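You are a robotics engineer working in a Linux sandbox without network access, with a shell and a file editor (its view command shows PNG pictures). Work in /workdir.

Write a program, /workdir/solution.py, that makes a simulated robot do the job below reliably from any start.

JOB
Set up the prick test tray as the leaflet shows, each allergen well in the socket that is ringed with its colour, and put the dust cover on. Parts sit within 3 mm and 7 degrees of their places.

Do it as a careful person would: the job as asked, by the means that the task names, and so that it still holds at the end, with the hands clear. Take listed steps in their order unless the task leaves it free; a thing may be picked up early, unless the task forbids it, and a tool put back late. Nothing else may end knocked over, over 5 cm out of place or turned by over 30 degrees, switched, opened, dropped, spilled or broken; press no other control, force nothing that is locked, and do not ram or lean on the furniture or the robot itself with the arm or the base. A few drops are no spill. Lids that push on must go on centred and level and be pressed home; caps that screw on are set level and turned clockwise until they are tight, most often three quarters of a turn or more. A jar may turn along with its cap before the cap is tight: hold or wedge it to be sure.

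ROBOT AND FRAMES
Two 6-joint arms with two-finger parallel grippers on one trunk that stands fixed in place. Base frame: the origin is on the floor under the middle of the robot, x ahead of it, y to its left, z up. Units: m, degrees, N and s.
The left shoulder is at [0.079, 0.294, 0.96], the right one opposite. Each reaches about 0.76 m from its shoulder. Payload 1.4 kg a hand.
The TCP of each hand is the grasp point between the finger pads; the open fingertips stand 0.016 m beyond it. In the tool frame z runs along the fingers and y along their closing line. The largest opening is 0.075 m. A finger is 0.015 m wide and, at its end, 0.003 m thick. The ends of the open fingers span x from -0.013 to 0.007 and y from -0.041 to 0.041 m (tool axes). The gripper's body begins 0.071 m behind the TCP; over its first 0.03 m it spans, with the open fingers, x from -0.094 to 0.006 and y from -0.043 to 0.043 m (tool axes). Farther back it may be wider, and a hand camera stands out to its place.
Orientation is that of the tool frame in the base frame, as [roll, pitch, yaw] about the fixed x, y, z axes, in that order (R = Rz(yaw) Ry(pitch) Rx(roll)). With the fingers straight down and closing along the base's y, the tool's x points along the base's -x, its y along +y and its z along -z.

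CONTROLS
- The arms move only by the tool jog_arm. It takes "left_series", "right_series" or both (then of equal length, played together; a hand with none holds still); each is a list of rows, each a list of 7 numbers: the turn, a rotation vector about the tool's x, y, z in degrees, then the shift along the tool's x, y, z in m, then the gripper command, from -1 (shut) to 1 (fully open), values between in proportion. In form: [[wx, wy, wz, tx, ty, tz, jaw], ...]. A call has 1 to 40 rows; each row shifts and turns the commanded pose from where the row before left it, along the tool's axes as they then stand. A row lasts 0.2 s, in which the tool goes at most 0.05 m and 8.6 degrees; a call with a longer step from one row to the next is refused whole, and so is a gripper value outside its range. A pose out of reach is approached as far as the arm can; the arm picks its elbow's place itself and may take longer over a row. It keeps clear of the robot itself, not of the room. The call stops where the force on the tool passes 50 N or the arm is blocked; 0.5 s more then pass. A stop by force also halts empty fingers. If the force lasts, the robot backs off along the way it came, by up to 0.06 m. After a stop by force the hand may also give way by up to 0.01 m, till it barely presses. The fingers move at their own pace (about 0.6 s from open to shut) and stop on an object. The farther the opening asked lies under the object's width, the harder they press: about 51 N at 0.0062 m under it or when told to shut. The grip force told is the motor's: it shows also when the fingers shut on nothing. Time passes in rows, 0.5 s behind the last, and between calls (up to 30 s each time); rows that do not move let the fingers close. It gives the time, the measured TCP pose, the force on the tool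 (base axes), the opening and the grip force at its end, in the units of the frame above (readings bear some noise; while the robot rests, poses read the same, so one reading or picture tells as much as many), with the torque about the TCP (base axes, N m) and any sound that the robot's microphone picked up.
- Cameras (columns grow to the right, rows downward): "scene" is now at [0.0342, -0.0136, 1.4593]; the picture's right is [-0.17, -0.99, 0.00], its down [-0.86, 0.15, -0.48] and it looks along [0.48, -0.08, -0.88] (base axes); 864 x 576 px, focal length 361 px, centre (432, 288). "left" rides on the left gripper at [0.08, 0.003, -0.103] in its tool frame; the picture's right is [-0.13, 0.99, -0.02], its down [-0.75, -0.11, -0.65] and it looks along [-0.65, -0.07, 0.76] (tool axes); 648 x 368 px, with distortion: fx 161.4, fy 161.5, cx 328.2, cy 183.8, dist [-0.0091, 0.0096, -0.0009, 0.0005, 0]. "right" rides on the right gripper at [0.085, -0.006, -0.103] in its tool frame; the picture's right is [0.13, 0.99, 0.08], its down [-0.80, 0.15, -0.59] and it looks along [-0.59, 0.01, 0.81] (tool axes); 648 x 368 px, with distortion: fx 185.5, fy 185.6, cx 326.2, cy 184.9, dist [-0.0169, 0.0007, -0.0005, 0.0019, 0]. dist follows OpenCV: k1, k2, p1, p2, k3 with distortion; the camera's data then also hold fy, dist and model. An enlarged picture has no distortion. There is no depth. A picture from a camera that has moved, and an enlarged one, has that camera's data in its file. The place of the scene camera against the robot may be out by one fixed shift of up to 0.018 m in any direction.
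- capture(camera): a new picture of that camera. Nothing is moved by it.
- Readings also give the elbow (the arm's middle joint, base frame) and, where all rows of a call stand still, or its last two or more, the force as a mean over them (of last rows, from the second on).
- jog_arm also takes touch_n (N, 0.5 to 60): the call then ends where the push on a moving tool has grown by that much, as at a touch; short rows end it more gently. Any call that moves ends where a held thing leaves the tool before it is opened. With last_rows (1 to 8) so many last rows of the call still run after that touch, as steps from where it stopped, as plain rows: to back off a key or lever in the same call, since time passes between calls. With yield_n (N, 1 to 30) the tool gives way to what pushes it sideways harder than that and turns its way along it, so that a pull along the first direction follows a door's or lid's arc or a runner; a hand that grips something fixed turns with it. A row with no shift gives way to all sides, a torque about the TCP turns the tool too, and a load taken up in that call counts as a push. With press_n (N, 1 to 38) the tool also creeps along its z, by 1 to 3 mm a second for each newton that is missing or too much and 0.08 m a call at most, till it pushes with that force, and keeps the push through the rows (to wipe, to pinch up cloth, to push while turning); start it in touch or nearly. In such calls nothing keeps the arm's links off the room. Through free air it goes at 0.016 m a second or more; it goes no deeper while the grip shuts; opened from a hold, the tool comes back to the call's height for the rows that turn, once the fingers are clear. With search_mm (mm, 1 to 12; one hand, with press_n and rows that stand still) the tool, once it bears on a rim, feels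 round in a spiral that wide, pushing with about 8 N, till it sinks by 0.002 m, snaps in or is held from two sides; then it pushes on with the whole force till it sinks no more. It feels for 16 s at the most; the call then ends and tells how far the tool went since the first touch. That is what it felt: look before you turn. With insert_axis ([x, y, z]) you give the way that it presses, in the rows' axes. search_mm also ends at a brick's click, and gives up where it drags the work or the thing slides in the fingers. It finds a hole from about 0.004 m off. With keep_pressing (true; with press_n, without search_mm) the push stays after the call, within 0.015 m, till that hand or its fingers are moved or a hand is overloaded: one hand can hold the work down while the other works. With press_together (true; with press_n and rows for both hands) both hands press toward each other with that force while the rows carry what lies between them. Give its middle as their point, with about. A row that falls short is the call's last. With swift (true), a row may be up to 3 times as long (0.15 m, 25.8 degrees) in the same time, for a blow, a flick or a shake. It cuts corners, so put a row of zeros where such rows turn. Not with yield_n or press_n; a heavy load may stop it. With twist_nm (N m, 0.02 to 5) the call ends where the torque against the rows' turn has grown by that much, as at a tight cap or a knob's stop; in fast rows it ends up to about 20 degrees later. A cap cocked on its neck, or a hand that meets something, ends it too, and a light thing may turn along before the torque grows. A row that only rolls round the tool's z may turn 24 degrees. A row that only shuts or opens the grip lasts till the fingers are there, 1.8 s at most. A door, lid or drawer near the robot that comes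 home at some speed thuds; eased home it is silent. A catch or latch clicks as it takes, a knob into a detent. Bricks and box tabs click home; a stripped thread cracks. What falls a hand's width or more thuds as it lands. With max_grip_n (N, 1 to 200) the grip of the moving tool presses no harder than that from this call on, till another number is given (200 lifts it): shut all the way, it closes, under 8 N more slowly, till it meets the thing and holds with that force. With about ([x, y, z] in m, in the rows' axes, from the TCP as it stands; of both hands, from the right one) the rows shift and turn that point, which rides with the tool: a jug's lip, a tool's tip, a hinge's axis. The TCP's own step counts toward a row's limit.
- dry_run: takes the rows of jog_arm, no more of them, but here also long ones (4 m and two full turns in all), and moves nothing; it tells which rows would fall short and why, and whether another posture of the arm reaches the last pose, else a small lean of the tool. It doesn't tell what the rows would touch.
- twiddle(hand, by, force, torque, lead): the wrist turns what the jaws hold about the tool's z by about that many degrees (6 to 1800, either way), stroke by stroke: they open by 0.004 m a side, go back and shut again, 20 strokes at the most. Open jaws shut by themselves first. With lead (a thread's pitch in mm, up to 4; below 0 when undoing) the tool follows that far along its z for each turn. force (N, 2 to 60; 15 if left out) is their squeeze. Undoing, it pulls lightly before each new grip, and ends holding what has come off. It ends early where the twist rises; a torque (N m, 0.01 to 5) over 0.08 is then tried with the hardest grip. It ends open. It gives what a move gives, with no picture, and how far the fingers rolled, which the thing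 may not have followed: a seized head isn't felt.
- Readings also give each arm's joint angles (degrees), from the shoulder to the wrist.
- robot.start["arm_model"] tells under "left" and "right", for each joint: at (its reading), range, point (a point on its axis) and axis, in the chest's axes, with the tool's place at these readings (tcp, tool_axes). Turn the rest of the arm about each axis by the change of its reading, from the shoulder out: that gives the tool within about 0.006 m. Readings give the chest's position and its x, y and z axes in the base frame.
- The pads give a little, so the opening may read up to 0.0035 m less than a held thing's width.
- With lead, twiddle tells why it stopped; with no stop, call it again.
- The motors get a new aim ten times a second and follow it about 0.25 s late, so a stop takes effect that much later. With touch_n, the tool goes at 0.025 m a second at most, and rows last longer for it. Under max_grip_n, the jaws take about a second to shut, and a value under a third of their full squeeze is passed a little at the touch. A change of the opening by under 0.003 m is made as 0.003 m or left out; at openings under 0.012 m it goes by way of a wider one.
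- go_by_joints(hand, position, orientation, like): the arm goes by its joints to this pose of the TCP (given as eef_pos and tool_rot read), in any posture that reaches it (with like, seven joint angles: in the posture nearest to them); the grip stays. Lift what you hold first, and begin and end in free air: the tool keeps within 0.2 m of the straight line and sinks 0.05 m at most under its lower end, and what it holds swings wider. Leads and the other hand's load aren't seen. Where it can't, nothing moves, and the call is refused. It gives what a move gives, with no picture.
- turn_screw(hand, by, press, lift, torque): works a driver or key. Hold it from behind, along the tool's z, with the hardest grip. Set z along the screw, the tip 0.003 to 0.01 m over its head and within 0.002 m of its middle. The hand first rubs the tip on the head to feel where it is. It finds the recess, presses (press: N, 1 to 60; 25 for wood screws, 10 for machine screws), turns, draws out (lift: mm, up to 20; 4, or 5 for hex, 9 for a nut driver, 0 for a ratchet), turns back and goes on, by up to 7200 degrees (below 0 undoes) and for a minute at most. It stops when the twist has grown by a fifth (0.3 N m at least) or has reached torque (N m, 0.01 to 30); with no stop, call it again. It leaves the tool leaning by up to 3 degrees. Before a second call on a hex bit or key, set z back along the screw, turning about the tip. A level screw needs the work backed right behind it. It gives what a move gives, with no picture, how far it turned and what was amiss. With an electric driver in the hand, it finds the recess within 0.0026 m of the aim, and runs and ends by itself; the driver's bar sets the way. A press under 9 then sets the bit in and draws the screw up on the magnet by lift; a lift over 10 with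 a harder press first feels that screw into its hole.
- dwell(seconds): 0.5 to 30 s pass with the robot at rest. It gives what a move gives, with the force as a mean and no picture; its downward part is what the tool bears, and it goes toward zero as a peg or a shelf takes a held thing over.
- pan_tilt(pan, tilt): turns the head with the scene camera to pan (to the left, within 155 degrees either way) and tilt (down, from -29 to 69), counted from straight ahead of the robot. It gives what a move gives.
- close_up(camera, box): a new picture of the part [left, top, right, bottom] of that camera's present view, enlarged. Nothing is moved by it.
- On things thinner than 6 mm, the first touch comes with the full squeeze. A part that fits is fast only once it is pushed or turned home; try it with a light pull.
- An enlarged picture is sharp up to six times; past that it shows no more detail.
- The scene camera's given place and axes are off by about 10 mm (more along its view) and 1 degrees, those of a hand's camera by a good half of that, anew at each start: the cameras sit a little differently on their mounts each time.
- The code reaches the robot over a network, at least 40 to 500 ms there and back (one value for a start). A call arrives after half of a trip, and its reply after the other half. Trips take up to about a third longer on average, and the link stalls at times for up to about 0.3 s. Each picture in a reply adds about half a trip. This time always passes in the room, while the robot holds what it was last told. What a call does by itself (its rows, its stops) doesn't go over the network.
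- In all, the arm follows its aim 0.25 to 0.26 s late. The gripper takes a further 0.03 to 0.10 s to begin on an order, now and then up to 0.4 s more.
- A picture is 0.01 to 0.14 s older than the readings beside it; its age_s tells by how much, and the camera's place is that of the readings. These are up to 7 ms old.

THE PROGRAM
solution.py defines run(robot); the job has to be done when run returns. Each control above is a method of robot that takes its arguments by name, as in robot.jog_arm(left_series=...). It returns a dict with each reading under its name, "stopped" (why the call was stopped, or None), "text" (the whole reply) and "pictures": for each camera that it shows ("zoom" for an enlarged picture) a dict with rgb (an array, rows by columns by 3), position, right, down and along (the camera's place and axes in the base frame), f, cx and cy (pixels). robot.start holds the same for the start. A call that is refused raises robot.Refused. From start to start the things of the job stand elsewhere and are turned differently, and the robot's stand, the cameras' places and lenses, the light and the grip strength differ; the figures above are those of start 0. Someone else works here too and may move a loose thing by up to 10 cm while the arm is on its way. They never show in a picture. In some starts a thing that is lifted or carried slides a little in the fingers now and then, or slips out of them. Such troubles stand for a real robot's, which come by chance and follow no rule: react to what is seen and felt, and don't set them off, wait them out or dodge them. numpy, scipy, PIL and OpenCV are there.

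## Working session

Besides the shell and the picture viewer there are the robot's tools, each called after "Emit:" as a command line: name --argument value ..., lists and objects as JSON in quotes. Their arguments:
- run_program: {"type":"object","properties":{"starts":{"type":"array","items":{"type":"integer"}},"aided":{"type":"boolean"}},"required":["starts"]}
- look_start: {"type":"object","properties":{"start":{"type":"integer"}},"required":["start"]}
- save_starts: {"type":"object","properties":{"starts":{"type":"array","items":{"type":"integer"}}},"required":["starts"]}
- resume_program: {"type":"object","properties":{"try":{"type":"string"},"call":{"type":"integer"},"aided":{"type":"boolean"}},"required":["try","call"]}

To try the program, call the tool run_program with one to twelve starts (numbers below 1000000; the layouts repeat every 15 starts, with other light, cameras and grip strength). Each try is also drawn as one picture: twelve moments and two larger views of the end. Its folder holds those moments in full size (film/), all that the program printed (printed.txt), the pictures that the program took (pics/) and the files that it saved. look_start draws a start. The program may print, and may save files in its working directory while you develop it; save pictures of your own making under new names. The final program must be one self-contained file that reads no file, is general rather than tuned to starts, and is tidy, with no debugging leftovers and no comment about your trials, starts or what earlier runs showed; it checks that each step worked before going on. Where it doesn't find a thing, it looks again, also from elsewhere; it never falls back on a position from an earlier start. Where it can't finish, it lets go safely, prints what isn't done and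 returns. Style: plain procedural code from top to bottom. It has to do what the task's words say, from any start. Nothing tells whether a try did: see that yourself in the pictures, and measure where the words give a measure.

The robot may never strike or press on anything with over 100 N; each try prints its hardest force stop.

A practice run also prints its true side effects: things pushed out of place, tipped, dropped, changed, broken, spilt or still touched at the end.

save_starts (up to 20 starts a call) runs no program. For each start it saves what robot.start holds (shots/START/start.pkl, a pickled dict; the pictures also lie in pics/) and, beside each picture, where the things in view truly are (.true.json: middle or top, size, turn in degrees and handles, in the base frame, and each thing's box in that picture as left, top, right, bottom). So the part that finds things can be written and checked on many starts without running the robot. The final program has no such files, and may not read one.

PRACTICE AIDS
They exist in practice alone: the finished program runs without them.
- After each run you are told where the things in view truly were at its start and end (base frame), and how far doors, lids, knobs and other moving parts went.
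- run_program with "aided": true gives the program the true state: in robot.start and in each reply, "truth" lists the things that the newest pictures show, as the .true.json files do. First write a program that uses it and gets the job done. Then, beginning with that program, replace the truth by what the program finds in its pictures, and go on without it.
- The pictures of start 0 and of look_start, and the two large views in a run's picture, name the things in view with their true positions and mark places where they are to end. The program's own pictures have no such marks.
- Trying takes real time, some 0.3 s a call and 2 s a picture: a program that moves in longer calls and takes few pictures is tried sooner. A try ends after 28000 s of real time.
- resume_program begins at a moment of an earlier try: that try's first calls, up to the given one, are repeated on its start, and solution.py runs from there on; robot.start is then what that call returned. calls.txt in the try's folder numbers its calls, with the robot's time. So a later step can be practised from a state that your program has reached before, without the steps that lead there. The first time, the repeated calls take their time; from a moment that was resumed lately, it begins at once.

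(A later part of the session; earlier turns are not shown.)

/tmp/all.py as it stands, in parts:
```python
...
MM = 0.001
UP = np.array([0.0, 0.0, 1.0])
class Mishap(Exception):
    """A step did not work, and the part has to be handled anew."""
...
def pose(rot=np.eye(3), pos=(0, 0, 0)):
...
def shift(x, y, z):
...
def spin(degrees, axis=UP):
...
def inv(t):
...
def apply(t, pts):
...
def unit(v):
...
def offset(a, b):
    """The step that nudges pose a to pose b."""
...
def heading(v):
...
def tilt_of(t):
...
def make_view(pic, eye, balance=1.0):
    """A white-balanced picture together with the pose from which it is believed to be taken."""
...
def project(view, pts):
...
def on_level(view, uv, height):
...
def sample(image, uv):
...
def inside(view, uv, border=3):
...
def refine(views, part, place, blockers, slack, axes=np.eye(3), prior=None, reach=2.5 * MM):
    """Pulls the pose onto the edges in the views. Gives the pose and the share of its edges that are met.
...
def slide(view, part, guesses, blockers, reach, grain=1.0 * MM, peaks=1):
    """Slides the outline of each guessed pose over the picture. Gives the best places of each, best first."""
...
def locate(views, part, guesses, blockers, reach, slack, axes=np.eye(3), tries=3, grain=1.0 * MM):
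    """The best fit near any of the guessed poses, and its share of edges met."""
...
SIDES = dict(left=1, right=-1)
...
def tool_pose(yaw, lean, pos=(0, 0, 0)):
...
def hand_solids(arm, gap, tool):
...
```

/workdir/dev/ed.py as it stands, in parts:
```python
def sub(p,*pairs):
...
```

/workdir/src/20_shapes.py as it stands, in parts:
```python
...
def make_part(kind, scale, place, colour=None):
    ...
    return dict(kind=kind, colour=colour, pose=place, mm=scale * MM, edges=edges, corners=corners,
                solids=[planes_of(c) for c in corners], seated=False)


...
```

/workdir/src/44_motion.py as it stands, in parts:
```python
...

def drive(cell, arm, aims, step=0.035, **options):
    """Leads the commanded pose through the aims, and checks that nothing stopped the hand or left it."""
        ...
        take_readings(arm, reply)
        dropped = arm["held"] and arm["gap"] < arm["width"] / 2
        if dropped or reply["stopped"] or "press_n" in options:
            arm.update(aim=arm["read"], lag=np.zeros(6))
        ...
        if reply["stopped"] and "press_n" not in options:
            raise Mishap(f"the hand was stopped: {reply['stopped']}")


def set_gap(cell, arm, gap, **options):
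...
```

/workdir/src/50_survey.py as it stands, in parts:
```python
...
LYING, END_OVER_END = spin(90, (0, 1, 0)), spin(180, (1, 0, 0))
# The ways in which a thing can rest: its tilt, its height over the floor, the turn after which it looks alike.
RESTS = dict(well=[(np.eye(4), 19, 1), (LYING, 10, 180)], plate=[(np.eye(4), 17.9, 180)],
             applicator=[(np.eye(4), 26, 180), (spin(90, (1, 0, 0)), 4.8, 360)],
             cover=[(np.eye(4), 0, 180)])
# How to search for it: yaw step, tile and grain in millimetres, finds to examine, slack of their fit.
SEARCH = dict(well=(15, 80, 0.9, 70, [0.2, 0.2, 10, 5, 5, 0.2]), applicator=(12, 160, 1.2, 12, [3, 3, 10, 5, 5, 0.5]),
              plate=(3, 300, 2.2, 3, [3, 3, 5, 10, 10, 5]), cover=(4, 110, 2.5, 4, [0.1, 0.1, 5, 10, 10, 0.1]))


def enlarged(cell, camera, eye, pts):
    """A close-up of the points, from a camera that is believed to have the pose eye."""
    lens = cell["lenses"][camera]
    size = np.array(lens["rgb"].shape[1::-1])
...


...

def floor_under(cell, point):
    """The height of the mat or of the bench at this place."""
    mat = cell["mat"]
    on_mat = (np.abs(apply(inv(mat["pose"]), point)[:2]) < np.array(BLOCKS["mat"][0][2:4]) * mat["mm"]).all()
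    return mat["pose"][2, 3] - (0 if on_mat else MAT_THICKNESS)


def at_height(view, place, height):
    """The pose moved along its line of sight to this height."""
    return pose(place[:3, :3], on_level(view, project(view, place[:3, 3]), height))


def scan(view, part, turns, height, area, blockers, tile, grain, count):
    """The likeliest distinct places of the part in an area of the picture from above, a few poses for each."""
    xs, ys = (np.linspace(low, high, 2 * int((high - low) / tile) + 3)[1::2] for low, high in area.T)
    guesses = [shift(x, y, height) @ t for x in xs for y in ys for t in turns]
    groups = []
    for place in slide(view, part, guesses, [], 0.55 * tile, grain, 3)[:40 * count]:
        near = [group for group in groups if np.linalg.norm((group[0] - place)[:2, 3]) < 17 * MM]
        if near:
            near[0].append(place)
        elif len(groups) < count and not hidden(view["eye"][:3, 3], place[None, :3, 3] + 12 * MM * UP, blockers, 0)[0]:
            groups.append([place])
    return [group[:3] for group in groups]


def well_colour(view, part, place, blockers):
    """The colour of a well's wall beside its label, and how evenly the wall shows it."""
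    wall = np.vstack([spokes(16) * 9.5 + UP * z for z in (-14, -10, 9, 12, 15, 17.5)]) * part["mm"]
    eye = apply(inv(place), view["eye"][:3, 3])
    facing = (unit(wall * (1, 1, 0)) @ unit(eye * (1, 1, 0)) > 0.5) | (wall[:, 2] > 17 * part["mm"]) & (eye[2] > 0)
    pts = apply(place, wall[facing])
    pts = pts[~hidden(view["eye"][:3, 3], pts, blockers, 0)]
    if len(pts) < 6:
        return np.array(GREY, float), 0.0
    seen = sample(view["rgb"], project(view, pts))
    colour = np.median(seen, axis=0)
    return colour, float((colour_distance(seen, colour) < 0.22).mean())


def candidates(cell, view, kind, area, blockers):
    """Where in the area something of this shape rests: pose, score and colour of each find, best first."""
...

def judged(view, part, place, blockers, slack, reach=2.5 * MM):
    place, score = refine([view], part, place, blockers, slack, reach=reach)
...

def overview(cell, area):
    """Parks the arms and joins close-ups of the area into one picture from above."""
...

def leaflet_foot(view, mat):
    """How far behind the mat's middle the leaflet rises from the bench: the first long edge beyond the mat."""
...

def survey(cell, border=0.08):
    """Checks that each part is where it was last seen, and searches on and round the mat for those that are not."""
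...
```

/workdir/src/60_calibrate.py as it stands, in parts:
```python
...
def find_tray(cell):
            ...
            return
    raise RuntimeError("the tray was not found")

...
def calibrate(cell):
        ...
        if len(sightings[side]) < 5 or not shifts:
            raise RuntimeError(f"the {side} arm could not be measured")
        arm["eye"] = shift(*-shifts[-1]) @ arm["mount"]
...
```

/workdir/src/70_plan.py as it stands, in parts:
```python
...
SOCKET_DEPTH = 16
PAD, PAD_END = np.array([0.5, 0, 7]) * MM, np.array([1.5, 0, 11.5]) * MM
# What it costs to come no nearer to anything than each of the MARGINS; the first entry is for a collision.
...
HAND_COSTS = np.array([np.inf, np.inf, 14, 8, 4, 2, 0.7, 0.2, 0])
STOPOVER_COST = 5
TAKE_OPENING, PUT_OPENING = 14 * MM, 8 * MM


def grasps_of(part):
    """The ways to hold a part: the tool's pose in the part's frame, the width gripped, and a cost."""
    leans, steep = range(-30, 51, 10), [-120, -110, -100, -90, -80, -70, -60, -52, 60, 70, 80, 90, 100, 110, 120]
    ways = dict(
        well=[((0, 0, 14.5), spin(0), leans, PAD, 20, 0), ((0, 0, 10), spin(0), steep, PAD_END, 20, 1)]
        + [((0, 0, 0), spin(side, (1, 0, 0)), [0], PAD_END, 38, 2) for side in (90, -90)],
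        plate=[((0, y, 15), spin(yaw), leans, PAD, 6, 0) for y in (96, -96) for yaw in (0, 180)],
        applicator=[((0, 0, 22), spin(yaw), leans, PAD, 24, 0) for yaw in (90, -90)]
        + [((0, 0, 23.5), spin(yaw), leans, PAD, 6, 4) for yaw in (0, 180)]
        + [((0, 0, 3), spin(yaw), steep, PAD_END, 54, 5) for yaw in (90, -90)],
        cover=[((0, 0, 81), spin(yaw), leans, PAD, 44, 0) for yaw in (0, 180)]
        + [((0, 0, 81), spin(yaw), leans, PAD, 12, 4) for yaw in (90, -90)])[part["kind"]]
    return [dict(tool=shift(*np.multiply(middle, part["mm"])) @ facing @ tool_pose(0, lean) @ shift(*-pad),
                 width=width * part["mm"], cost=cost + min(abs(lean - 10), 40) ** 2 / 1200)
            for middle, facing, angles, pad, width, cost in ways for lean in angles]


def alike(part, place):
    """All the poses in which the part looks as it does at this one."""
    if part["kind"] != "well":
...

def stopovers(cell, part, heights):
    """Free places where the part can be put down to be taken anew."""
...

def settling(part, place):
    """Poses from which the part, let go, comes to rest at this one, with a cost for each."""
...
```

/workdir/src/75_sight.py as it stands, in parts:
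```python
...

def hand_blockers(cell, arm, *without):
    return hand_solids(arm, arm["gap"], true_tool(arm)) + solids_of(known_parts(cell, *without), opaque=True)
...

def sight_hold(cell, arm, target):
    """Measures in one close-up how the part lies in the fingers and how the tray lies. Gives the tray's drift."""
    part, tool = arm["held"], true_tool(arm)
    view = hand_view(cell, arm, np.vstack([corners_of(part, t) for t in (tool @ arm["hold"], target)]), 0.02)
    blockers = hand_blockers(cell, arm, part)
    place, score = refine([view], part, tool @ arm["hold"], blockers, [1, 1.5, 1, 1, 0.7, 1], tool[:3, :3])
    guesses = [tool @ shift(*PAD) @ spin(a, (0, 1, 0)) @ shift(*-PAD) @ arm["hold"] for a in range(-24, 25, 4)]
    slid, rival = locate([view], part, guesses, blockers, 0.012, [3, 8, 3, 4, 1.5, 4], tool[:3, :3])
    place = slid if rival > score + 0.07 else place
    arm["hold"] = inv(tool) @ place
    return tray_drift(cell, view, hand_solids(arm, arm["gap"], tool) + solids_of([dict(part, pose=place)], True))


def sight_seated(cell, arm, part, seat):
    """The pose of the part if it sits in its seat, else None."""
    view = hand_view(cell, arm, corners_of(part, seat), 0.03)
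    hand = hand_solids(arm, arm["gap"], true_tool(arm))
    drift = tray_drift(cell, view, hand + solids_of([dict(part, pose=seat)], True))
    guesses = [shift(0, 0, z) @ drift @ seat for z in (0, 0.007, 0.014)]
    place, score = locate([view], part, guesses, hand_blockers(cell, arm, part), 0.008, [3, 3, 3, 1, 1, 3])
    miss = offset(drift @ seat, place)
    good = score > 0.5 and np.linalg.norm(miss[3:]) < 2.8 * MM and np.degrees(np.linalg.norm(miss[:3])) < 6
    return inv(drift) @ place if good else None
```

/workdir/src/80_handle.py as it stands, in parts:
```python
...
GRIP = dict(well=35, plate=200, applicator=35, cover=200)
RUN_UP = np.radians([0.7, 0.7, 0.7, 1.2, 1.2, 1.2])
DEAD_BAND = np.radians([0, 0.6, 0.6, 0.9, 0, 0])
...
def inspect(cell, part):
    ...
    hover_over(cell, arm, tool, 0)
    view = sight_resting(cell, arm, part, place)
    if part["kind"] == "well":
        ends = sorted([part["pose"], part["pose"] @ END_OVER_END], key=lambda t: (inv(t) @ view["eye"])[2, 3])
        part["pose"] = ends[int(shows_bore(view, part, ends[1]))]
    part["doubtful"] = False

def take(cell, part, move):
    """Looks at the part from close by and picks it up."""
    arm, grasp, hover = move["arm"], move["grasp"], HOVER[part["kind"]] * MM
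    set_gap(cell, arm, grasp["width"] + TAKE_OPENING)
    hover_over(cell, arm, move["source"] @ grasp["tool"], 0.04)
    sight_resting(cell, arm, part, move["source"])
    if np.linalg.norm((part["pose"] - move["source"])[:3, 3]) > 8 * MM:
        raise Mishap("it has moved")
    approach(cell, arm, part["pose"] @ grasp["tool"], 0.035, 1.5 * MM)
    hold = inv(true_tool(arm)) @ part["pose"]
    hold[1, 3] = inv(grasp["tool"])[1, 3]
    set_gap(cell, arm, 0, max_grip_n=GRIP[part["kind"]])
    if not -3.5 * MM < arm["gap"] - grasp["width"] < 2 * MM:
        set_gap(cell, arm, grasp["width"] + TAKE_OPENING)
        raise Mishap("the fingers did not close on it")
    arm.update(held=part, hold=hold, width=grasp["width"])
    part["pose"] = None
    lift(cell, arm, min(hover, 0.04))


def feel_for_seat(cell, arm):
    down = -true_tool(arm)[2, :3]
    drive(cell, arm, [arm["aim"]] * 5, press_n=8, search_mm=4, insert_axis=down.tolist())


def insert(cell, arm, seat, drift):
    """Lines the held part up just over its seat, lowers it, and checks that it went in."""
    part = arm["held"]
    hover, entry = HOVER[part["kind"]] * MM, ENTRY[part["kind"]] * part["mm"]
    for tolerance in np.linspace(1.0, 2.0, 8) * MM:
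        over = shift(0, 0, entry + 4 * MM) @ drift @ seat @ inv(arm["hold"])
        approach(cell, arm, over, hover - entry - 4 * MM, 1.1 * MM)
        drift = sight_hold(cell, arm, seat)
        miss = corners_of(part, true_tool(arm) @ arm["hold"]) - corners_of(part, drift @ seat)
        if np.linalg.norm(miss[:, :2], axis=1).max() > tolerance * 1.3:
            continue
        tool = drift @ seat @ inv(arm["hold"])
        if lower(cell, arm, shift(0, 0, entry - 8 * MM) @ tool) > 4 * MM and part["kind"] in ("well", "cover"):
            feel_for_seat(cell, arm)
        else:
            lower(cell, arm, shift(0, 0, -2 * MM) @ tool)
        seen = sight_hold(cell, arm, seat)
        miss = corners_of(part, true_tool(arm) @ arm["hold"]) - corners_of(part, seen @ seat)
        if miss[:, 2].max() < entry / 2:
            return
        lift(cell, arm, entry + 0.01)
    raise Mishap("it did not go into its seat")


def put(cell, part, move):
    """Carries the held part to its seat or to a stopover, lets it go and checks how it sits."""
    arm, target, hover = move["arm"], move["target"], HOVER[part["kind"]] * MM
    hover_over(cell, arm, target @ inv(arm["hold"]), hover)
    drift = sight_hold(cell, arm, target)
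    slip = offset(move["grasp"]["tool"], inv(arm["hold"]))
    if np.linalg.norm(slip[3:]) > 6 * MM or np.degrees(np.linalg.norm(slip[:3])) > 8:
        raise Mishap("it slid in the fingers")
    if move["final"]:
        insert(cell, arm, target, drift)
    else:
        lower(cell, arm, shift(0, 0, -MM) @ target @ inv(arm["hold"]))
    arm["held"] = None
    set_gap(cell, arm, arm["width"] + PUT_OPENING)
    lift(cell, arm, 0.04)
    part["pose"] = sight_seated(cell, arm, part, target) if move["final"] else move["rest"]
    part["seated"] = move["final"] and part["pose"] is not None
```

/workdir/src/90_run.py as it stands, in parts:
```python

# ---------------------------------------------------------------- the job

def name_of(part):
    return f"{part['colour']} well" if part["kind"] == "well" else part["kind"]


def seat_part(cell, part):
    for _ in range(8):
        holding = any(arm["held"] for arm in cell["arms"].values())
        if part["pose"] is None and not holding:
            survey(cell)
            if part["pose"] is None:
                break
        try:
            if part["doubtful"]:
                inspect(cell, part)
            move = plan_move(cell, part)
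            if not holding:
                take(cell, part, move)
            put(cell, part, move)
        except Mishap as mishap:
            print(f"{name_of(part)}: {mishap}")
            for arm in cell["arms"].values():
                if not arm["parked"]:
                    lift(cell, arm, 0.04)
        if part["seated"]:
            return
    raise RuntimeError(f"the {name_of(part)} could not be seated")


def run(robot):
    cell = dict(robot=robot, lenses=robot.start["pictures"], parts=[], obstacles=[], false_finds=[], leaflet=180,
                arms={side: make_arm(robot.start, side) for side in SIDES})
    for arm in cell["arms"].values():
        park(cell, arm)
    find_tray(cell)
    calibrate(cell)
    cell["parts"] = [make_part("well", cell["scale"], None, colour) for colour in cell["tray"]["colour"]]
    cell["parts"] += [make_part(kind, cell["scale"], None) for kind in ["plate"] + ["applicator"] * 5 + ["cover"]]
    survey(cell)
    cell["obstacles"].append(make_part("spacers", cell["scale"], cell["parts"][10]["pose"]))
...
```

```bash
cd /workdir; cp -r src /workdir/dev/src_016; cd dev; cat > e1.py <<'EOF'
from ed import *
import re
# ---------------- survey
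s=open('/workdir/src/50_survey.py').read()
a=s.index('# The ways in which a thing can rest');b=s.index('def enlarged')
s=s[:a]+'''# The ways in which a thing can rest: its tilt, its height over the floor, the turn after which it looks alike.
RESTS = dict(well=[(np.eye(4), 19, 1), (LYING, 10, 180)], plate=[(np.eye(4), 17.9, 180)],
             applicator=[(np.eye(4), 0, 180), (spin(90, (1, 0, 0)), 4.8, 360)], cover=[(np.eye(4), 0, 180)])
# How to search for it: at which level over the mat, in which steps of yaw, in tiles of which size and at which
# grain (in millimetres), how many finds to examine, and the slack of their fit.
SEARCH = dict(well=dict(level=19, yaw=15, tile=80, grain=0.9, count=70, slack=[0.2, 0.2, 10, 5, 5, 0.2]),
              plate=dict(level=18, yaw=3, tile=300, grain=2.2, count=3, slack=[3, 3, 5, 10, 10, 5]),
              applicator=dict(level=26, yaw=12, tile=160, grain=1.2, count=12, slack=[3, 3, 10, 5, 5, 0.5]),
              cover=dict(level=0, yaw=4, tile=110, grain=2.5, count=4, slack=[0.1, 0.1, 5, 10, 10, 0.1]))


'''+s[b:]
a=s.index('def floor_under');b=s.index('def well_colour')
s=s[:a]+'''def floor_under(cell, point):
    """The height of the bench at this place, or of the mat or the large part that lies there."""
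    tops = [cell["mat"]["pose"][2, 3] - MAT_THICKNESS]
    for part in [cell["mat"]] + [p for p in known_parts(cell) if p["kind"] in ("tray", "rack", "plate", "cover")]:
        local, corner = apply(inv(part["pose"]), point), part["corners"][0].max(0)
        if (np.abs(local[:2]) < corner[:2]).all():
            tops.append(apply(part["pose"], np.r_[local[:2], corner[2]])[2])
    return max(tops)


def at_height(view, place, height):
    """The pose moved along its line of sight to this height."""
    return pose(place[:3, :3], on_level(view, project(view, place[:3, 3]), height))


def at_rest(cell, view, part, place):
    rise = RESTS[part["kind"]][int(tilt_of(place) > 45)][1] * part["mm"]
    return at_height(view, place, floor_under(cell, place[:3, 3]) + rise)


def scan(cell, view, part, area, blockers):
    """The likeliest distinct places of the part in an area of the picture from above, a few poses for each."""
    search, eye = SEARCH[part["kind"]], view["eye"][:3, 3]
    tile, level = search["tile"] * MM, cell["mat"]["pose"][2, 3] + search["level"] * MM
    turns = [spin(yaw) @ tilt for tilt, _, span in RESTS[part["kind"]] for yaw in range(0, span, search["yaw"])]
    xs, ys = (np.linspace(low, high, 2 * int((high - low) / tile) + 3)[1::2] for low, high in area.T)
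    guesses = [shift(x, y, level) @ t for x in xs for y in ys for t in turns]
    groups = []
    for place in slide(view, part, guesses, [], 0.55 * tile, search["grain"] * MM, 3)[:40 * search["count"]]:
        near = [group for group in groups if np.linalg.norm((group[0] - place)[:2, 3]) < 17 * MM]
        if near:
            near[0].append(place)
        elif len(groups) < search["count"]:
            if not hidden(eye, at_rest(cell, view, part, place)[None, :3, 3] + 12 * MM * UP, blockers, 0)[0]:
                groups.append([place])
    return [group[:3] for group in groups]


'''+s[b:]
a=s.index('def candidates');b=s.index('def judged')
s=s[:a]+'''def candidates(cell, view, kind, area):
    """Where in the area an unknown thing of this shape rests: the pose, score and colour of each find."""
    part, search, blockers, found = make_part(kind, cell["scale"], None), SEARCH[kind], scene_blockers(cell), []
    for group in scan(cell, view, part, area, blockers):
        if kind == "well":
            group += [pose(pos=group[0][:3, 3])] + [place @ END_OVER_END for place in group if tilt_of(place) > 45]
        fits = [judged(view, part, at_rest(cell, view, part, place), blockers, search["slack"],
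                       2.5 * search["grain"] * MM) for place in group]
        found.append(max(fits, key=lambda fit: fit[1]))
    return [fit for fit in found if not is_another(cell, view, part, fit[0])]


def is_another(cell, view, part, place):
    """Whether the view shows another known part of this kind at that place."""
    others = [p["pose"] for p in known_parts(cell, part) if p["kind"] == part["kind"]]
    return any(np.linalg.norm((at_height(view, place, t[2, 3]) - t)[:3, 3]) < 7 * MM for t in others)


'''+s[b:]
a=s.index('def overview');b=s.index('def leaflet_foot')
s=s[:a]+'''def mosaic(cell, camera, eye, balance, area, tile):
    """Close-ups of the area, joined into one picture from above."""
    height, counts = cell["mat"]["pose"][2, 3], np.ceil((area[1] - area[0]) / tile).astype(int)
    half = (area[1] - area[0]) / counts / 2
    tiles = [block_corners(*area[0] + half * (2 * np.array(k) + 1), *half, height, height + 0.04)
             for k in np.ndindex(*counts)]
    views = [make_view(enlarged(cell, camera, eye, corners), eye, balance) for corners in tiles]
    return from_above(views, area + [(-0.01, -0.02), (0.04, 0.02)], height, 0.6 * MM)


def overview(cell, border):
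    """Parks the arms and pictures the mat with a border round it. Gives the view and its area."""
    for arm in cell["arms"].values():
        park(cell, arm)
    area = area_round(corners_of(cell["mat"]), border)
    area[0, 0] = max(area[0, 0], WORK_AREA[0, 0])
    cell["last_view"] = mosaic(cell, "scene", cell["eye"], cell["balance"], area, (0.32, 0.31))
    cell.setdefault("first_view", cell["last_view"])
    return cell["last_view"], area


'''+s[b:]
a=s.index('def survey')
s=s[:a]+'''def novelty(cell, part, place):
    """How much of the part at this pose lies where the scene looks different now than it did at first."""
    pts, views = apply(place, 0.8 * surface_points(part)), (cell["first_view"], cell["last_view"])
    then, now = (sample(view["rgb"], project(view, pts)) for view in views)
    covered = np.all([inside(view, project(view, pts)) for view in views], axis=0)
    return (covered & (np.abs(np.log((now + 15) / (then + 15))).max(1) > 0.12)).mean()


def promise(cell, part, fit):
    """How likely a find is the missing part: it should look like it, and have come there since the job began."""
    return likeness(cell, part, fit) + 0.4 * novelty(cell, part, fit[0])


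def survey(cell, fresh=()):
    """Checks the loose and the freshly seated parts' places from above, and searches for those that are missing."""
    view, area = overview(cell, 0.08)
    for fixture in (cell["mat"], cell["rack"]):
        place, score = locate([view], fixture, [fixture["pose"]], scene_blockers(cell, fixture), 0.008,
                              [0.01, 0.01, 1, 5, 5, 0.01])
        fixture["pose"] = place if score > 0.5 else fixture["pose"]
    cell["leaflet"] = leaflet_foot(view, cell["mat"])
    for part in [p for p in cell["parts"] if p["pose"] is not None]:
        fit = judged(view, part, part["pose"], scene_blockers(cell, part), SEARCH[part["kind"]]["slack"])
        if likeness(cell, part, fit) < 0.35 and (not part["seated"] or any(part is p for p in fresh)):
            part.update(pose=part["pose"] if part["seated"] else None, seated=False, doubtful=True)
    for kind in ("plate", "cover", "applicator", "well"):
        wanted = [p for p in cell["parts"] if p["kind"] == kind and p["pose"] is None]
        if wanted:
            finds = candidates(cell, view, kind, area)
            worth = np.array([[promise(cell, part, find) for find in finds] for part in wanted])
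            for i, k in zip(*linear_sum_assignment(-worth)):
                if worth[i, k] > 0.3:
                    wanted[i]["pose"] = finds[k][0]
                    wanted[i]["doubtful"] |= bool(tilt_of(finds[k][0]) > 20 or worth[i, k] < 0.5)
'''
open('/workdir/src/50_survey.py','w').write(s)
sub('20_shapes.py','seated=False)','seated=False, doubtful=False)')
sub('44_motion.py','''        dropped = arm["held"] and arm["gap"] < arm["width"] / 2
''','''        dropped = arm["held"] and (arm["gap"] < arm["width"] / 2 or "left the tool" in str(reply["stopped"]))
''','''            arm["held"] = None
            raise''','''            arm["held"].update(pose=landing(cell, arm["held"], true_tool(arm) @ arm["hold"]), doubtful=True)
            arm["held"] = None
            raise''','''{reply['stopped']}")
''','''{reply['stopped']}")
    return reply
''','''def drive(''','''def landing(cell, part, place):
    """Where the part first touches something when it falls from this pose."""
    lacking = lacking_height(height_map(cell, known_parts(cell, part)), apply(place, surface_points(part)))
    return shift(0, 0, min(lacking[0], 0)) @ place


def drive(''')
# ---------------- plan
sub('70_plan.py','''PAD, PAD_END = np.array([0.5, 0, 7]) * MM, np.array([1.5, 0, 11.5]) * MM''','''PAD, PAD_END, PAD_TIP = np.array([(0.5, 0, 7), (1.5, 0, 11.5), (0, 0, 14.5)]) * MM''',
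'''TAKE_OPENING, PUT_OPENING = 14 * MM, 8 * MM''','''# How much wider than a part the fingers open: to take it, to take it where room is short, and to let it go.
TAKE_OPENING, TIGHT_OPENING = 14 * MM, 5 * MM
PUT_OPENING = dict(well=8 * MM, plate=8 * MM, applicator=16 * MM, cover=20 * MM)''')
setdef('70_plan.py','grasps_of','''
def grasps_of(part):
    """The ways to hold a part: the tool's pose in the part's frame, the width gripped, and a cost."""
    leans, steep = range(-30, 51, 10), [-120, -110, -100, -90, -80, -70, -60, -52, 60, 70, 80, 90, 100, 110, 120]
    ways = dict(
        well=[((0, 0, 14.5), spin(0), leans, PAD, 20, 0), ((0, 0, 10), spin(0), steep, PAD_END, 20, 1),
              ((0, 0, -14.5), END_OVER_END, leans, PAD_END, 20, 1)]
        + [((0, 0, z), spin(0), [-120, -90, -60, 60, 90, 120], PAD_END, 20, 2) for z in (4, -2, -8)]
        + [((0, 0, 0), spin(side, (1, 0, 0)), [0], PAD_END, 38, 2) for side in (90, -90)],
        plate=[((0, y, 15), spin(yaw), leans, PAD, 6, 0) for y in (96, -96) for yaw in (0, 180)],
        applicator=[((0, 0, 22), spin(yaw), leans, PAD, 24, 0) for yaw in (90, -90)]
        + [((0, 0, 23.5), spin(yaw), leans, PAD, 6, 4) for yaw in (0, 180)]
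        + [((0, 0, z), spin(yaw), steep, PAD_TIP, width, 5) for yaw in (90, -90) for z, width in ((20, 24), (3, 54))],
        cover=[((0, 0, 81), spin(yaw), leans, PAD, 44, 0) for yaw in (0, 180)]
        + [((0, 0, 81), spin(yaw), leans, PAD, 12, 4) for yaw in (90, -90)])[part["kind"]]
    return [dict(tool=shift(*np.multiply(middle, part["mm"])) @ facing @ tool_pose(0, lean) @ shift(*-pad),
                 width=width * part["mm"], cost=cost + min(abs(lean - 10), 40) ** 2 / 1200)
            for middle, facing, angles, pad, width, cost in ways for lean in angles]
''')
setdef('70_plan.py','seat_of','''
def seats_of(cell, part):
    """The free places where the leaflet wants such a part."""
    spots = dict(well=[(x, y, 19 - SOCKET_DEPTH) for (x, y), ring in zip(SOCKETS, cell["tray"]["colour"])
                       if ring == part["colour"]],
                 plate=[(0, 0, 13.3)], applicator=[(0, y, 38 - SOCKET_DEPTH) for _, y in SOCKETS[:5]],
                 cover=[(0, 0, -8.8)])[part["kind"]]
    seats = [cell["tray"]["pose"] @ shift(*np.multiply(spot, part["mm"])) for spot in spots]
    taken = [p["pose"] for p in cell["parts"] if p["seated"] and p["kind"] == part["kind"]]
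    return [seat for seat in seats if all(np.linalg.norm((seat - t)[:3, 3]) > 0.01 for t in taken)]
''')
setdef('70_plan.py','stopovers','''
def on_mat(cell, part, place):
    """The pose raised or lowered till the part just touches the mat."""
    return shift(0, 0, cell["mat"]["pose"][2, 3] - corners_of(part, place)[:, 2].min()) @ place


def free_places(cell, part, turns, heights):
    """For each turn, a few handy places on the mat where the part can be put down clear of everything."""
    mm, mat, places = part["mm"], cell["mat"]["pose"], []
    grid = np.array([shift(*apply(mat, (x * mm, y * mm, 0))[:2], 0)
                     for x in range(-135, 136, 15) for y in range(-270, 271, 15)])
    for t in turns:
        spots = grid @ on_mat(cell, part, pose(t[:3, :3]))
        pts = swept(spots, surface_points(part))
        within = (np.abs(apply(inv(mat), pts))[..., :2] < np.multiply(BLOCKS["mat"][0][2:4], mm)).all((1, 2))
        pts[..., 2] = mat[2, 3] + MARGINS[-1] + MM
        spots = spots[within & (clearance(heights, pts) == len(MARGINS))]
        if len(spots):
            nearest = {np.argmin(np.linalg.norm(spots[:, :2, 3] - wish, axis=1)) for wish in HANDY_SPOTS}
            places += [spots[k] for k in nearest]
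    return places


def stopovers(cell, part, heights):
    """Free places where the part can be put down to be taken anew."""
    turns = [spin(yaw) @ RESTS[part["kind"]][-1][0] for yaw in range(0, 360, 45)]
    return free_places(cell, part, turns + [np.eye(4)] * (part["kind"] == "well"), heights)
''')
sub('70_plan.py','STOPOVER_COST = 5\n','STOPOVER_COST = 5\nHANDY_SPOTS = [(0.3, 0.2), (0.42, 0.18), (0.3, 0), (0.3, -0.2)]\n')
setdef('70_plan.py','settling','''
def settling(cell, part, place):
    """Poses from which the part, let go, comes to rest at this one on the mat, with a cost for each."""
    if part["kind"] != "well":
        return alike(part, place), 0
    tips, foot, poses = np.array([0, 7, -7, 13, -13]), shift(0, 0, -19 * part["mm"]), alike(part, place)
    tipped = [foot @ spin(tip, (0, 1, 0)) @ inv(foot) for tip in tips * (2 if tilt_of(place) > 45 else 1)]
    return [on_mat(cell, part, t @ tip) for tip in tipped for t in poses], np.repeat(tips ** 2 / 45, len(poses))
''')
setdef('70_plan.py','plan_move','''
def plan_move(cell, part, opening=TAKE_OPENING):
    """The first move on the cheapest way to a seat, which may lead over stopovers; None if there is no way."""
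    heights, grasps = height_map(cell, known_parts(cell, part)), grasps_of(part)
    arms, release = list(cell["arms"].values()), PUT_OPENING[part["kind"]]
    grasps += [present_grasp(arm) for arm in arms if arm["held"]]
    grip_costs = np.array([g["cost"] for g in grasps])
    if holder(cell):
        take, sources = np.full((len(arms), len(grasps)), np.inf), np.full((len(arms), len(grasps)), None)
        take[[bool(arm["held"]) for arm in arms], -1] = 0
    else:
        take, sources = cheapest(cell, grasps, alike(part, part["pose"]), opening, heights)
    rests = seats = seats_of(cell, part)
    puts = [cheapest(cell, grasps, alike(part, seat), release, heights) for seat in seats]
    onward = 1.5 * np.arange(len(seats))
    if (take + grip_costs + puts[0][0]).min() > take.min() + puts[0][0].min() + STOPOVER_COST:
        stops = stopovers(cell, part, heights)
        puts += [cheapest(cell, grasps, poses, release, heights, extra)
                 for poses, extra in (settling(cell, part, stop) for stop in stops)]
        takes = [cheapest(cell, grasps, alike(part, stop), TAKE_OPENING, heights)[0] for stop in stops]
        rests, onward = seats + stops, np.r_[onward, np.full(len(stops), np.inf)]
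        for _ in range(3):
            best = np.min([put + rest for (put, _), rest in zip(puts, onward)], axis=0) + grip_costs
            onward[len(seats):] = [(again + best).min() + STOPOVER_COST for again in takes]
    total = np.array([take + grip_costs + put + rest for (put, _), rest in zip(puts, onward)])
    stop, side, grasp = np.unravel_index(np.argmin(total), total.shape)
    if np.isinf(total.min()):
        return None
    return dict(arm=arms[side], grasp=grasps[grasp], source=sources[side, grasp], opening=opening,
                target=puts[stop][1][side, grasp], rest=rests[stop], final=stop < len(seats))


def plan_set_down(cell, arm):
    """The move that puts the held part on the mat as nearly upright as the grasp allows; None if there is no room."""
    part, heights = arm["held"], height_map(cell, known_parts(cell))
    turns = [tool_pose(yaw, lean) @ arm["hold"] for yaw in range(-90, 91, 45) for lean in range(-20, 51, 10)]
    places = np.reshape(free_places(cell, part, turns, heights), (-1, 4, 4))
    costs = tool_costs(cell, arm, shift(0, 0, 3 * MM) @ places @ inv(arm["hold"]),
                       arm["width"] + PUT_OPENING[part["kind"]], heights) + [tilt_of(t) / 4 for t in places]
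    if not np.isfinite(costs).any():
        return None
    return dict(arm=arm, grasp=present_grasp(arm), target=places[costs.argmin()], rest=places[costs.argmin()],
                final=False)
''')
sub('70_plan.py','def alike(','''def holder(cell):
    return next((arm for arm in cell["arms"].values() if arm["held"]), None)


def present_grasp(arm):
    return dict(tool=inv(arm["hold"]), width=arm["width"], cost=0)


def alike(''')
# ---------------- sight
sub('75_sight.py','''def hand_blockers''','''# The turns about z, y and x by which a part that has fallen may lie askew.
ASKEW = dict(well=(range(0, 360, 18), [0], [4, 25, 45, 60, 75, 90, 105, 120, 135, 155, 176]),
             plate=(range(-24, 25, 4), [-6, 0, 6], [-14, -7, 0, 7, 14]),
             applicator=(range(0, 360, 15), [-25, 0, 25], [0, 20, 45, 70, 90, 110]),
             cover=(range(-24, 25, 4), [-6, 0, 6], [-21, -14, -7, 0, 7, 14, 21]))


def hand_blockers''')
setdef('75_sight.py','sight_resting','''
def sight_resting(cell, arm, part, place, askew=False):
    """The pose of a resting part near this place, by a close-up from the hand; None if it is not there.

    With askew, it may be farther off and turned any way."""
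    kind, reach = part["kind"], 0.045 if askew else 0.02
    view, blockers = hand_view(cell, arm, corners_of(part, place), reach), hand_blockers(cell, arm, part)
    if askew:
        turns = [spin(heading(place[:, 0]) + yaw) @ spin(pitch, (0, 1, 0)) @ spin(roll, (1, 0, 0))
                 for yaw, pitch, roll in itertools.product(*ASKEW[kind])]
    else:
        turns = [spin(k * SEARCH[kind]["yaw"] * 0.7) @ place for k in (0, -1, 1)]
        turns += [place @ END_OVER_END] * (kind == "well")
    guesses = [at_height(view, pose(t[:3, :3], place[:3, 3]), place[2, 3] + k * 0.28 * reach)
               for t in turns for k in (0, -1, 1)]
    starts = (t for t in slide(view, part, guesses, blockers, reach, SEARCH[kind]["grain"] * MM if askew else MM, 2)
              if not is_another(cell, view, part, t))
    lean = 6 if askew or tilt_of(place) > 1 else 0.5
    slack, fits = [lean, lean, 0.1 if kind == "well" and lean < 1 else 10, 8, 8, 5], []
    for start in itertools.islice(starts, 16 if askew else 6):
        start = refine([view], part, start, blockers, slack, reach=2.5 * SEARCH[kind]["grain"] * MM)[0]
        fits.append(judged(view, part, start, blockers, slack))
    best = max(fits, key=lambda fit: likeness(cell, part, fit), default=None)
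    if best is None or likeness(cell, part, best) < (0.45 if askew else 0.35):
        return None
    return open_end_up(view, part, best[0]) if kind == "well" and end_on(view["eye"], best[0]) > 0.3 else best[0]


def end_on(eye, place):
    """How squarely the eye looks at one end of a well, from 0 to 1."""
    return abs(unit((eye - place)[:3, 3]) @ place[:3, 2])
''')
setdef('75_sight.py','shows_bore','''
def open_end_up(view, part, place):
    """The well's pose with z toward its open end. That end shows a dark bore, the other is all of one shade."""
    far, near = sorted([place, place @ END_OVER_END], key=lambda t: (inv(t) @ view["eye"])[2, 3])
    rings = (np.multiply.outer([3.4, 4.4, 5.5, 6.6], spokes(24)) + 19 * UP) * part["mm"]
    shades = np.log(sample(view["rgb"], project(view, apply(near, rings))).sum(2) + 10)
    return near if np.median(np.ptp(shades, axis=0)) > 0.3 else far
''')
setdef('75_sight.py','sight_hold','''
def sight_hold(cell, arm, target):
    """Measures in one close-up how the part lies in the fingers and how the tray lies. Gives the tray's drift."""
    part, tool = arm["held"], true_tool(arm)
    view = hand_view(cell, arm, np.vstack([corners_of(part, t) for t in (tool @ arm["hold"], target)]), 0.02)
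    blockers = hand_blockers(cell, arm, part)
    place, score = refine([view], part, tool @ arm["hold"], blockers, [1, 1.5, 1, 1, 0.7, 1], tool[:3, :3])
    widest = 24 if score > 0.5 else 60
    guesses = [tool @ shift(*PAD) @ spin(a, (0, 1, 0)) @ shift(*-PAD) @ arm["hold"]
               for a in range(-widest, widest + 1, 4)]
    slid, rival = locate([view], part, guesses, blockers, 0.012, [3, 8, 3, 4, 1.5, 4], tool[:3, :3])
    place = slid if rival > score + 0.07 else place
    arm["hold"] = inv(tool) @ place
    return tray_drift(cell, view, hand_solids(arm, arm["gap"], tool) + solids_of([dict(part, pose=place)], True))
''')
setdef('75_sight.py','sight_seated','''
def sight_seated(cell, arm, part, seat):
    """Whether a close-up shows the part down in this seat, rather than off its middle or caught above it."""
    view, blockers = hand_view(cell, arm, corners_of(part, seat), 0.03), hand_blockers(cell, arm, part)
    hand = hand_solids(arm, arm["gap"], true_tool(arm))
    drift = tray_drift(cell, view, hand + solids_of([dict(part, pose=seat)], True))
    place, score = refine([view], part, drift @ seat, blockers, [2, 2, 3, 1, 1, 0.4])
    raised = [shift(0, 0, z) @ drift @ seat for z in (0, 0.007, 0.014)]
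    other, rival = locate([view], part, raised, blockers, 0.008, [3, 3, 3, 1, 1, 3])
    place, score = (other, rival) if rival > score + 0.1 else (place, score)
    miss = corners_of(part, place) - corners_of(part, drift @ seat)
    good = score > 0.45 and np.linalg.norm(miss.mean(0)[:2]) < 2.5 * MM and np.abs(miss[:, 2]).max() < 4 * MM
    if good and tilt_of(open_end_up(view, part, place) if part["kind"] == "well" else place) < 6:
        part.update(pose=inv(drift) @ place, seated=True, doubtful=False)
    return part["seated"]
''')
# ---------------- handle
setdef('80_handle.py','inspect','')
setdef('80_handle.py','take','''
def take(cell, part, move):
    """Looks at the part from close by and picks it up."""
    arm, grasp, source = move["arm"], move["grasp"], move["source"]
    set_gap(cell, arm, grasp["width"] + move["opening"])
    hover_over(cell, arm, source @ grasp["tool"], 0.04)
    place = sight_resting(cell, arm, part, source)
    if place is None or np.linalg.norm((place - source)[:3, 3]) > 12 * MM or place[:3, 2] @ source[:3, 2] < 0.95:
        raise Mishap("it does not lie as it was seen")
    approach(cell, arm, place @ grasp["tool"], 0.035, min(1.5 * MM, move["opening"] / 5))
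    hold = inv(true_tool(arm)) @ place
    hold[1, 3] = inv(grasp["tool"])[1, 3]
    set_gap(cell, arm, 0, max_grip_n=GRIP[part["kind"]])
    if not -3.5 * MM < arm["gap"] - grasp["width"] < 2 * MM:
        set_gap(cell, arm, grasp["width"] + move["opening"])
        raise Mishap("the fingers did not close on it")
    arm.update(held=part, hold=hold, width=grasp["width"])
    part["pose"] = None
    lift(cell, arm, 0.04)
''')
setdef('80_handle.py','feel_for_seat','''
def feel_for_seat(cell, arm):
    """Presses the held well on the rim of its socket and lets the hand feel its way in."""
    down = -true_tool(arm)[2, :3]
    if not drive(cell, arm, [arm["aim"]] * 5, press_n=8, search_mm=4, insert_axis=down.tolist())["stopped"]:
        arm["aim"] = shift(0, 0, -8 / ARM_STIFFNESS) @ arm["aim"]
        lift(cell, arm, 8 / ARM_STIFFNESS)
''')
sub('80_handle.py','RUN_UP = ','ARM_STIFFNESS = 450\nRUN_UP = ')
setdef('80_handle.py','insert','''
def insert(cell, arm, seat, drift):
    """Lines the held part up just over its seat, lowers it, and checks that it went in.

    If it is caught more than once, the aim goes round the middle by a millimetre."""
    part = arm["held"]
    hover, entry = HOVER[part["kind"]] * MM, ENTRY[part["kind"]] * part["mm"]
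    aims = [seat, seat] + [shift(*way * MM) @ seat for way in spokes(4)[[0, 2, 1, 3]]]
    for aim in aims:
        for tolerance in np.array([1.3, 1.5, 1.8, 2.2, 3]) * MM:
            over = shift(0, 0, entry + 4 * MM) @ drift @ aim @ inv(arm["hold"])
            approach(cell, arm, over, hover - entry - 4 * MM, 1.1 * MM)
            drift = check_hold(cell, arm, seat)
            miss = corners_of(part, true_tool(arm) @ arm["hold"]) - corners_of(part, drift @ aim)
            if np.linalg.norm(miss[:, :2], axis=1).max() < tolerance:
                break
        else:
            raise Mishap("it could not be lined up with its seat")
        tool = drift @ aim @ inv(arm["hold"])
        sank = all(lower(cell, arm, shift(0, 0, z) @ tool) < short
                   for z, short in ((entry - 8 * MM, 4 * MM), (-2 * MM, 7 * MM)))
        if not sank and part["kind"] == "well":
            feel_for_seat(cell, arm)
        seen = sight_hold(cell, arm, seat)
        miss = corners_of(part, true_tool(arm) @ arm["hold"]) - corners_of(part, seen @ seat)
        if miss[:, 2].max() < entry / 2:
            return
        lift(cell, arm, entry + 0.012)
    raise Mishap("it did not go into its seat")
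''')
sub('80_handle.py','def feel_for_seat','''def check_hold(cell, arm, target):
    """Looks at the held part, which must still lie in the fingers as the move was planned. Gives the tray's drift."""
    drift = sight_hold(cell, arm, target)
    slip = offset(arm["grasp"], inv(arm["hold"]))
    if np.linalg.norm(slip[3:]) > 7 * MM or np.degrees(np.linalg.norm(slip[:3])) > 8:
        raise Mishap("it slid in the fingers")
    return drift


def feel_for_seat''')
setdef('80_handle.py','put','''
def put(cell, part, move):
    """Carries the held part to its seat or to a stopover, lets it go and checks how it sits."""
    arm, target = move["arm"], move["target"]
    arm["grasp"] = move["grasp"]["tool"]
    hover_over(cell, arm, target @ inv(arm["hold"]), HOVER[part["kind"]] * MM)
    drift = check_hold(cell, arm, target)
    if move["final"]:
        insert(cell, arm, target, drift)
    else:
        touch_down(cell, arm, target)
    let_go(cell, arm, move["rest"])
    part["doubtful"] = not sight_seated(cell, arm, part, target) if move["final"] else tilt_of(move["rest"]) > 1
''')
sub('80_handle.py','def put(','''def touch_down(cell, arm, place):
    """Lowers the held part to the pose, and on till it bears on something."""
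    for depth in np.array([3, 7, 11]) * MM:
        if lower(cell, arm, shift(0, 0, -depth) @ place @ inv(arm["hold"])) > 3 * MM:
            return


def let_go(cell, arm, place):
    part, arm["held"] = arm["held"], None
    part.update(pose=place, doubtful=True)
    set_gap(cell, arm, arm["width"] + PUT_OPENING[part["kind"]])
    lift(cell, arm, 0.04)


def put(''')
open('/workdir/src/85_find.py','w').write('''

# ---------------------------------------------------------------- finding a part that is not as expected

# Places in the mat's frame round which the hands' cameras search, in millimetres.
LOOKOUTS = [(-110, 260), (110, 260), (110, 10), (-110, 10), (110, -240), (-110, -240)]


def look_at(cell, part, place, heights_over):
    """Takes a hand to where its camera has a clear view of the part at this pose. Gives that arm, or None."""
    pts, (low, high) = corners_of(part, place), heights_over
    top = np.r_[place[:2, 3], pts[:, 2].max()]
    draws = cell["chance"].uniform((-150, -15, -0.7 * high, -0.6 * high, low), (150, 45, 0.5 * high, 0.6 * high, high),
                                   (800, 5))
    tools = np.array([tool_pose(yaw, lean, top + pos) for yaw, lean, *pos in draws])
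    heights, others = height_map(cell, known_parts(cell), 0.045), solids_of(known_parts(cell, part))
    options = [(np.inf, None, None)]
    for arm in cell["arms"].values():
        good = tools[sees(arm, tools, pts)]
        for tool, cost in zip(good, tool_costs(cell, arm, good, arm["gap"], heights)):
            eye = tool @ arm["eye"]
            away = (eye - place)[:3, 3]
            cost += 20 * (hidden(eye[:3, 3], pts, others, -MM).mean() + np.linalg.norm(away)) - 6 * unit(away)[2]
            options.append((cost + arm["parked"] - 8 * min(end_on(eye, place), 0.6), arm, tool))
    _, arm, tool = min(options, key=lambda option: option[0])
    if arm:
        hover_over(cell, arm, tool, 0)
    return arm


def inspect(cell, part, place):
    """Whether a close look finds the part near this place. Notes how it lies, or that it sits in its seat."""
    part["pose"] = place
    for _ in range(3):
        arm = look_at(cell, part, part["pose"], (0.05, 0.12))
        part["pose"] = arm and sight_resting(cell, arm, part, part["pose"], askew=True)
        if part["pose"] is None:
            return False
        if part["kind"] != "well" or end_on(true_tool(arm) @ arm["eye"], part["pose"]) > 0.3:
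            break
    place, part["pose"] = part["pose"], None
    sunk = floor_under(cell, place[:3, 3]) + RESTS[part["kind"]][-1][1] * part["mm"] - place[2, 3]
    part.update(pose=shift(0, 0, sunk if 0 < sunk < 0.008 and tilt_of(place) > 45 else 0) @ place, doubtful=False)
    for seat in seats_of(cell, part):
        if np.linalg.norm((seat - place)[:3, 3]) < 0.012 and tilt_of(place) < 12:
            sight_seated(cell, arm, part, seat)
    return True


def searches(cell, part):
    """Views from above, each with its area: by the scene camera, ever wider, and then by the hands' cameras."""
    for border in (0.08, 0.2):
        yield overview(cell, border)
    for x, y in LOOKOUTS:
        middle = cell["mat"]["pose"] @ shift(x * MM, y * MM, 0)
        arm = look_at(cell, part, middle, (0.17, 0.22))
        if arm:
            area = area_round(middle[None, :3, 3], 0.15)
            yield mosaic(cell, arm["side"], true_tool(arm) @ arm["eye"], arm["balance"], area, 0.16), area


def find(cell, part):
    """Whether the part is found, where it was last believed to be or at a promising place in one of the searches."""
    if part["pose"] is not None and inspect(cell, part, part["pose"]):
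        return True
    tried = []
    for view, area in searches(cell, part):
        finds = [(promise(cell, part, fit), fit[0]) for fit in candidates(cell, view, part["kind"], area)
                 if all(np.linalg.norm((fit[0] - t)[:2, 3]) > 0.015 for t in tried)]
        for worth, place in sorted(finds, key=lambda item: -item[0])[:2]:
            if worth > 0.4:
                tried.append(place)
                if inspect(cell, part, place):
                    return True
    return False
''')
open('/workdir/src/90_run.py','w').write('''

# ---------------------------------------------------------------- the job

def name_of(part):
    return f"{part['colour']} well" if part["kind"] == "well" else part["kind"]


def attempt(cell, action, *arguments):
    """Runs the action and gives its result. If it goes wrong, tells why and gives None."""
    try:
        return action(cell, *arguments)
    except (Mishap, cell["robot"].Refused) as trouble:
        print(f"{cell['doing']}: {trouble}")
        return None


def advance(cell, part):
    """Brings the part one move nearer to its seat. Gives whether there is a further move to try."""
    arm = holder(cell)
    if arm:
        move = plan_move(cell, part) or plan_set_down(cell, arm)
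    elif (part["pose"] is None or part["doubtful"]) and (not find(cell, part) or part["seated"]):
        move = None
    else:
        move = plan_move(cell, part) or plan_move(cell, part, TIGHT_OPENING)
        part["doubtful"] = True
        if move:
            take(cell, part, move)
    if move:
        put(cell, part, move)
    return bool(move) and not part["seated"]


def rise(cell):
    for arm in cell["arms"].values():
        if not arm["parked"]:
            lift(cell, arm, 0.04)


def empty_hand(cell, arm):
    """Puts what the hand holds on a free place of the mat, or else straight down."""
    move = plan_set_down(cell, arm)
    if move:
        attempt(cell, hover_over, arm, move["target"] @ inv(arm["hold"]), 0.04)
    if arm["held"]:
        attempt(cell, touch_down, arm, landing(cell, arm["held"], true_tool(arm) @ arm["hold"]))
    if arm["held"]:
        let_go(cell, arm, true_tool(arm) @ arm["hold"])


def seat_part(cell, part):
    cell["doing"] = name_of(part)
    for _ in range(8):
        more = attempt(cell, advance, part)
        if more is None:
            attempt(cell, rise)
        elif not more:
            break
    if holder(cell):
        attempt(cell, empty_hand, holder(cell))


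def do_step(cell, parts):
    """Seats the parts of one step of the leaflet. Gives whether a look from above then shows them all in place."""
    for _ in range(3):
        for part in parts:
            if not part["seated"]:
                seat_part(cell, part)
        attempt(cell, survey, parts)
        if all(part["seated"] for part in parts):
            return True
    return False


def get_ready(cell):
    """Measures the robot and finds the kit. Gives the leaflet's steps, each with its parts."""
    for arm in cell["arms"].values():
        park(cell, arm)
    find_tray(cell)
    calibrate(cell)
    wells = [make_part("well", cell["scale"], None, colour) for colour in cell["tray"]["colour"]]
    plate, *applicators, cover = (make_part(kind, cell["scale"], None)
                                  for kind in ["plate"] + ["applicator"] * 5 + ["cover"])
    cell["parts"] = [*wells, plate, *applicators, cover]
    survey(cell)
    if plate["pose"] is not None:
        cell["obstacles"] = [make_part("spacers", cell["scale"], plate["pose"])]
    return {"back row": wells[:5], "front row": wells[5:], "guide plate": [plate], "applicators": applicators,
            "dust cover": [cover]}


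def run(robot):
    cell = dict(robot=robot, lenses=robot.start["pictures"], arms={side: make_arm(robot.start, side) for side in SIDES},
                parts=[], obstacles=[], leaflet=180, chance=np.random.default_rng(0), doing="getting ready")
    steps = attempt(cell, get_ready) or attempt(cell, get_ready)
    left = list(steps or ["the whole job"])
    while steps and left and do_step(cell, steps[left[0]]):
        left.pop(0)
    for arm in cell["arms"].values():
        attempt(cell, park, arm)
    if steps and left:
        print("Not seated:", ", ".join(name_of(part) for part in steps[left[0]] if not part["seated"]))
    print("Not done: " + ", ".join(left) if left else "The tray is set up and covered.")
''')
sub('60_calibrate.py','RuntimeError("the tray','Mishap("the tray','RuntimeError(f"the {side}','Mishap(f"the {side}')
EOF
python3 e1.py; cat t6.py | head -50; ls ../cal; python3 -c "
import pickle;L=pickle.load(open('/workdir/runs/016_start4/log.pkl','rb'))
t=[r['truth'] for n,k,r in L['calls'] if r and r.get('truth')]
print([x for x in L['calls'][180][2]['truth']][:2])"
```

```text
import lib
from lib import *
D=pickle.load(open('../cal/tiles.pkl','rb'));R={};ims=[]
oc=lib.candidates
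def cand(*a):
    t=time.time();r=oc(*a);TT[a[2]]=round(time.time()-t,1);cand.r=r;return r
lib.candidates=cand
for n,(c,tiles) in D.items():
    if len(sys.argv)>1 and str(n) not in sys.argv[1:]: continue
    def ov(c,area):
        ov.v=from_above([make_view(p,c['eye'],c['balance']) for p in tiles],area+[(0,-.02),(.04,.02)],c['mat']['pose'][2,3],.6*MM);return ov.v
    lib.overview=ov;s=c['scale'];TT={};m0=c['mat']['pose'].copy()
    set_tray(c,s,c['tray']['pose'],c['tray']['colour']);c.update(false_finds=[],parts=[make_part('well',s,None,k) for k in c['tray']['colour']]+[make_part(k,s,None) for k in['plate']+['applicator']*5+['cover']])
    survey(c);W=np.array([p['worth'] for p in c['parts']]);rel=lambda p:np.r_[(inv(c['tray']['pose'])@p['pose'])[:3,3]/s*1000,heading((inv(c['tray']['pose'])@p['pose'])[:,0])].round(1) if p['pose'] is not None else None
    print(n,W[:,0],W[[4,5,11],1])
    im=overlay(ov.v,known_parts(c)+[c['mat']])
    for f in cand.r[:16]: cv2.circle(im,tuple(project(ov.v,f[0][:3,3]).astype(int)),34,(0,0,255),2)
    ims.append(im);R[n]=c
if len(sys.argv)==1: pickle.dump(R,open('../cal/cells.pkl','wb'))
sheet([ims[0],ims[-1]],'/tmp/a.png',2,950)
0
1
10
11
13
4
5
6
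8
9
cells.pkl
tiles.pkl
[{'name': 'allergen well', 'centre': [0.501, 0.074, 0.774], 'size': [0.018, 0.018, 0.035], 'yaw': 57.0, 'tilt': 0, 'foot_top_z': [0.757, 0.792]}, {'name': 'allergen well', 'centre': [0.506, 0.041, 0.774], 'size': [0.018, 0.018, 0.035], 'yaw': -4.0, 'tilt': 0, 'foot_top_z': [0.757, 0.792]}]
```

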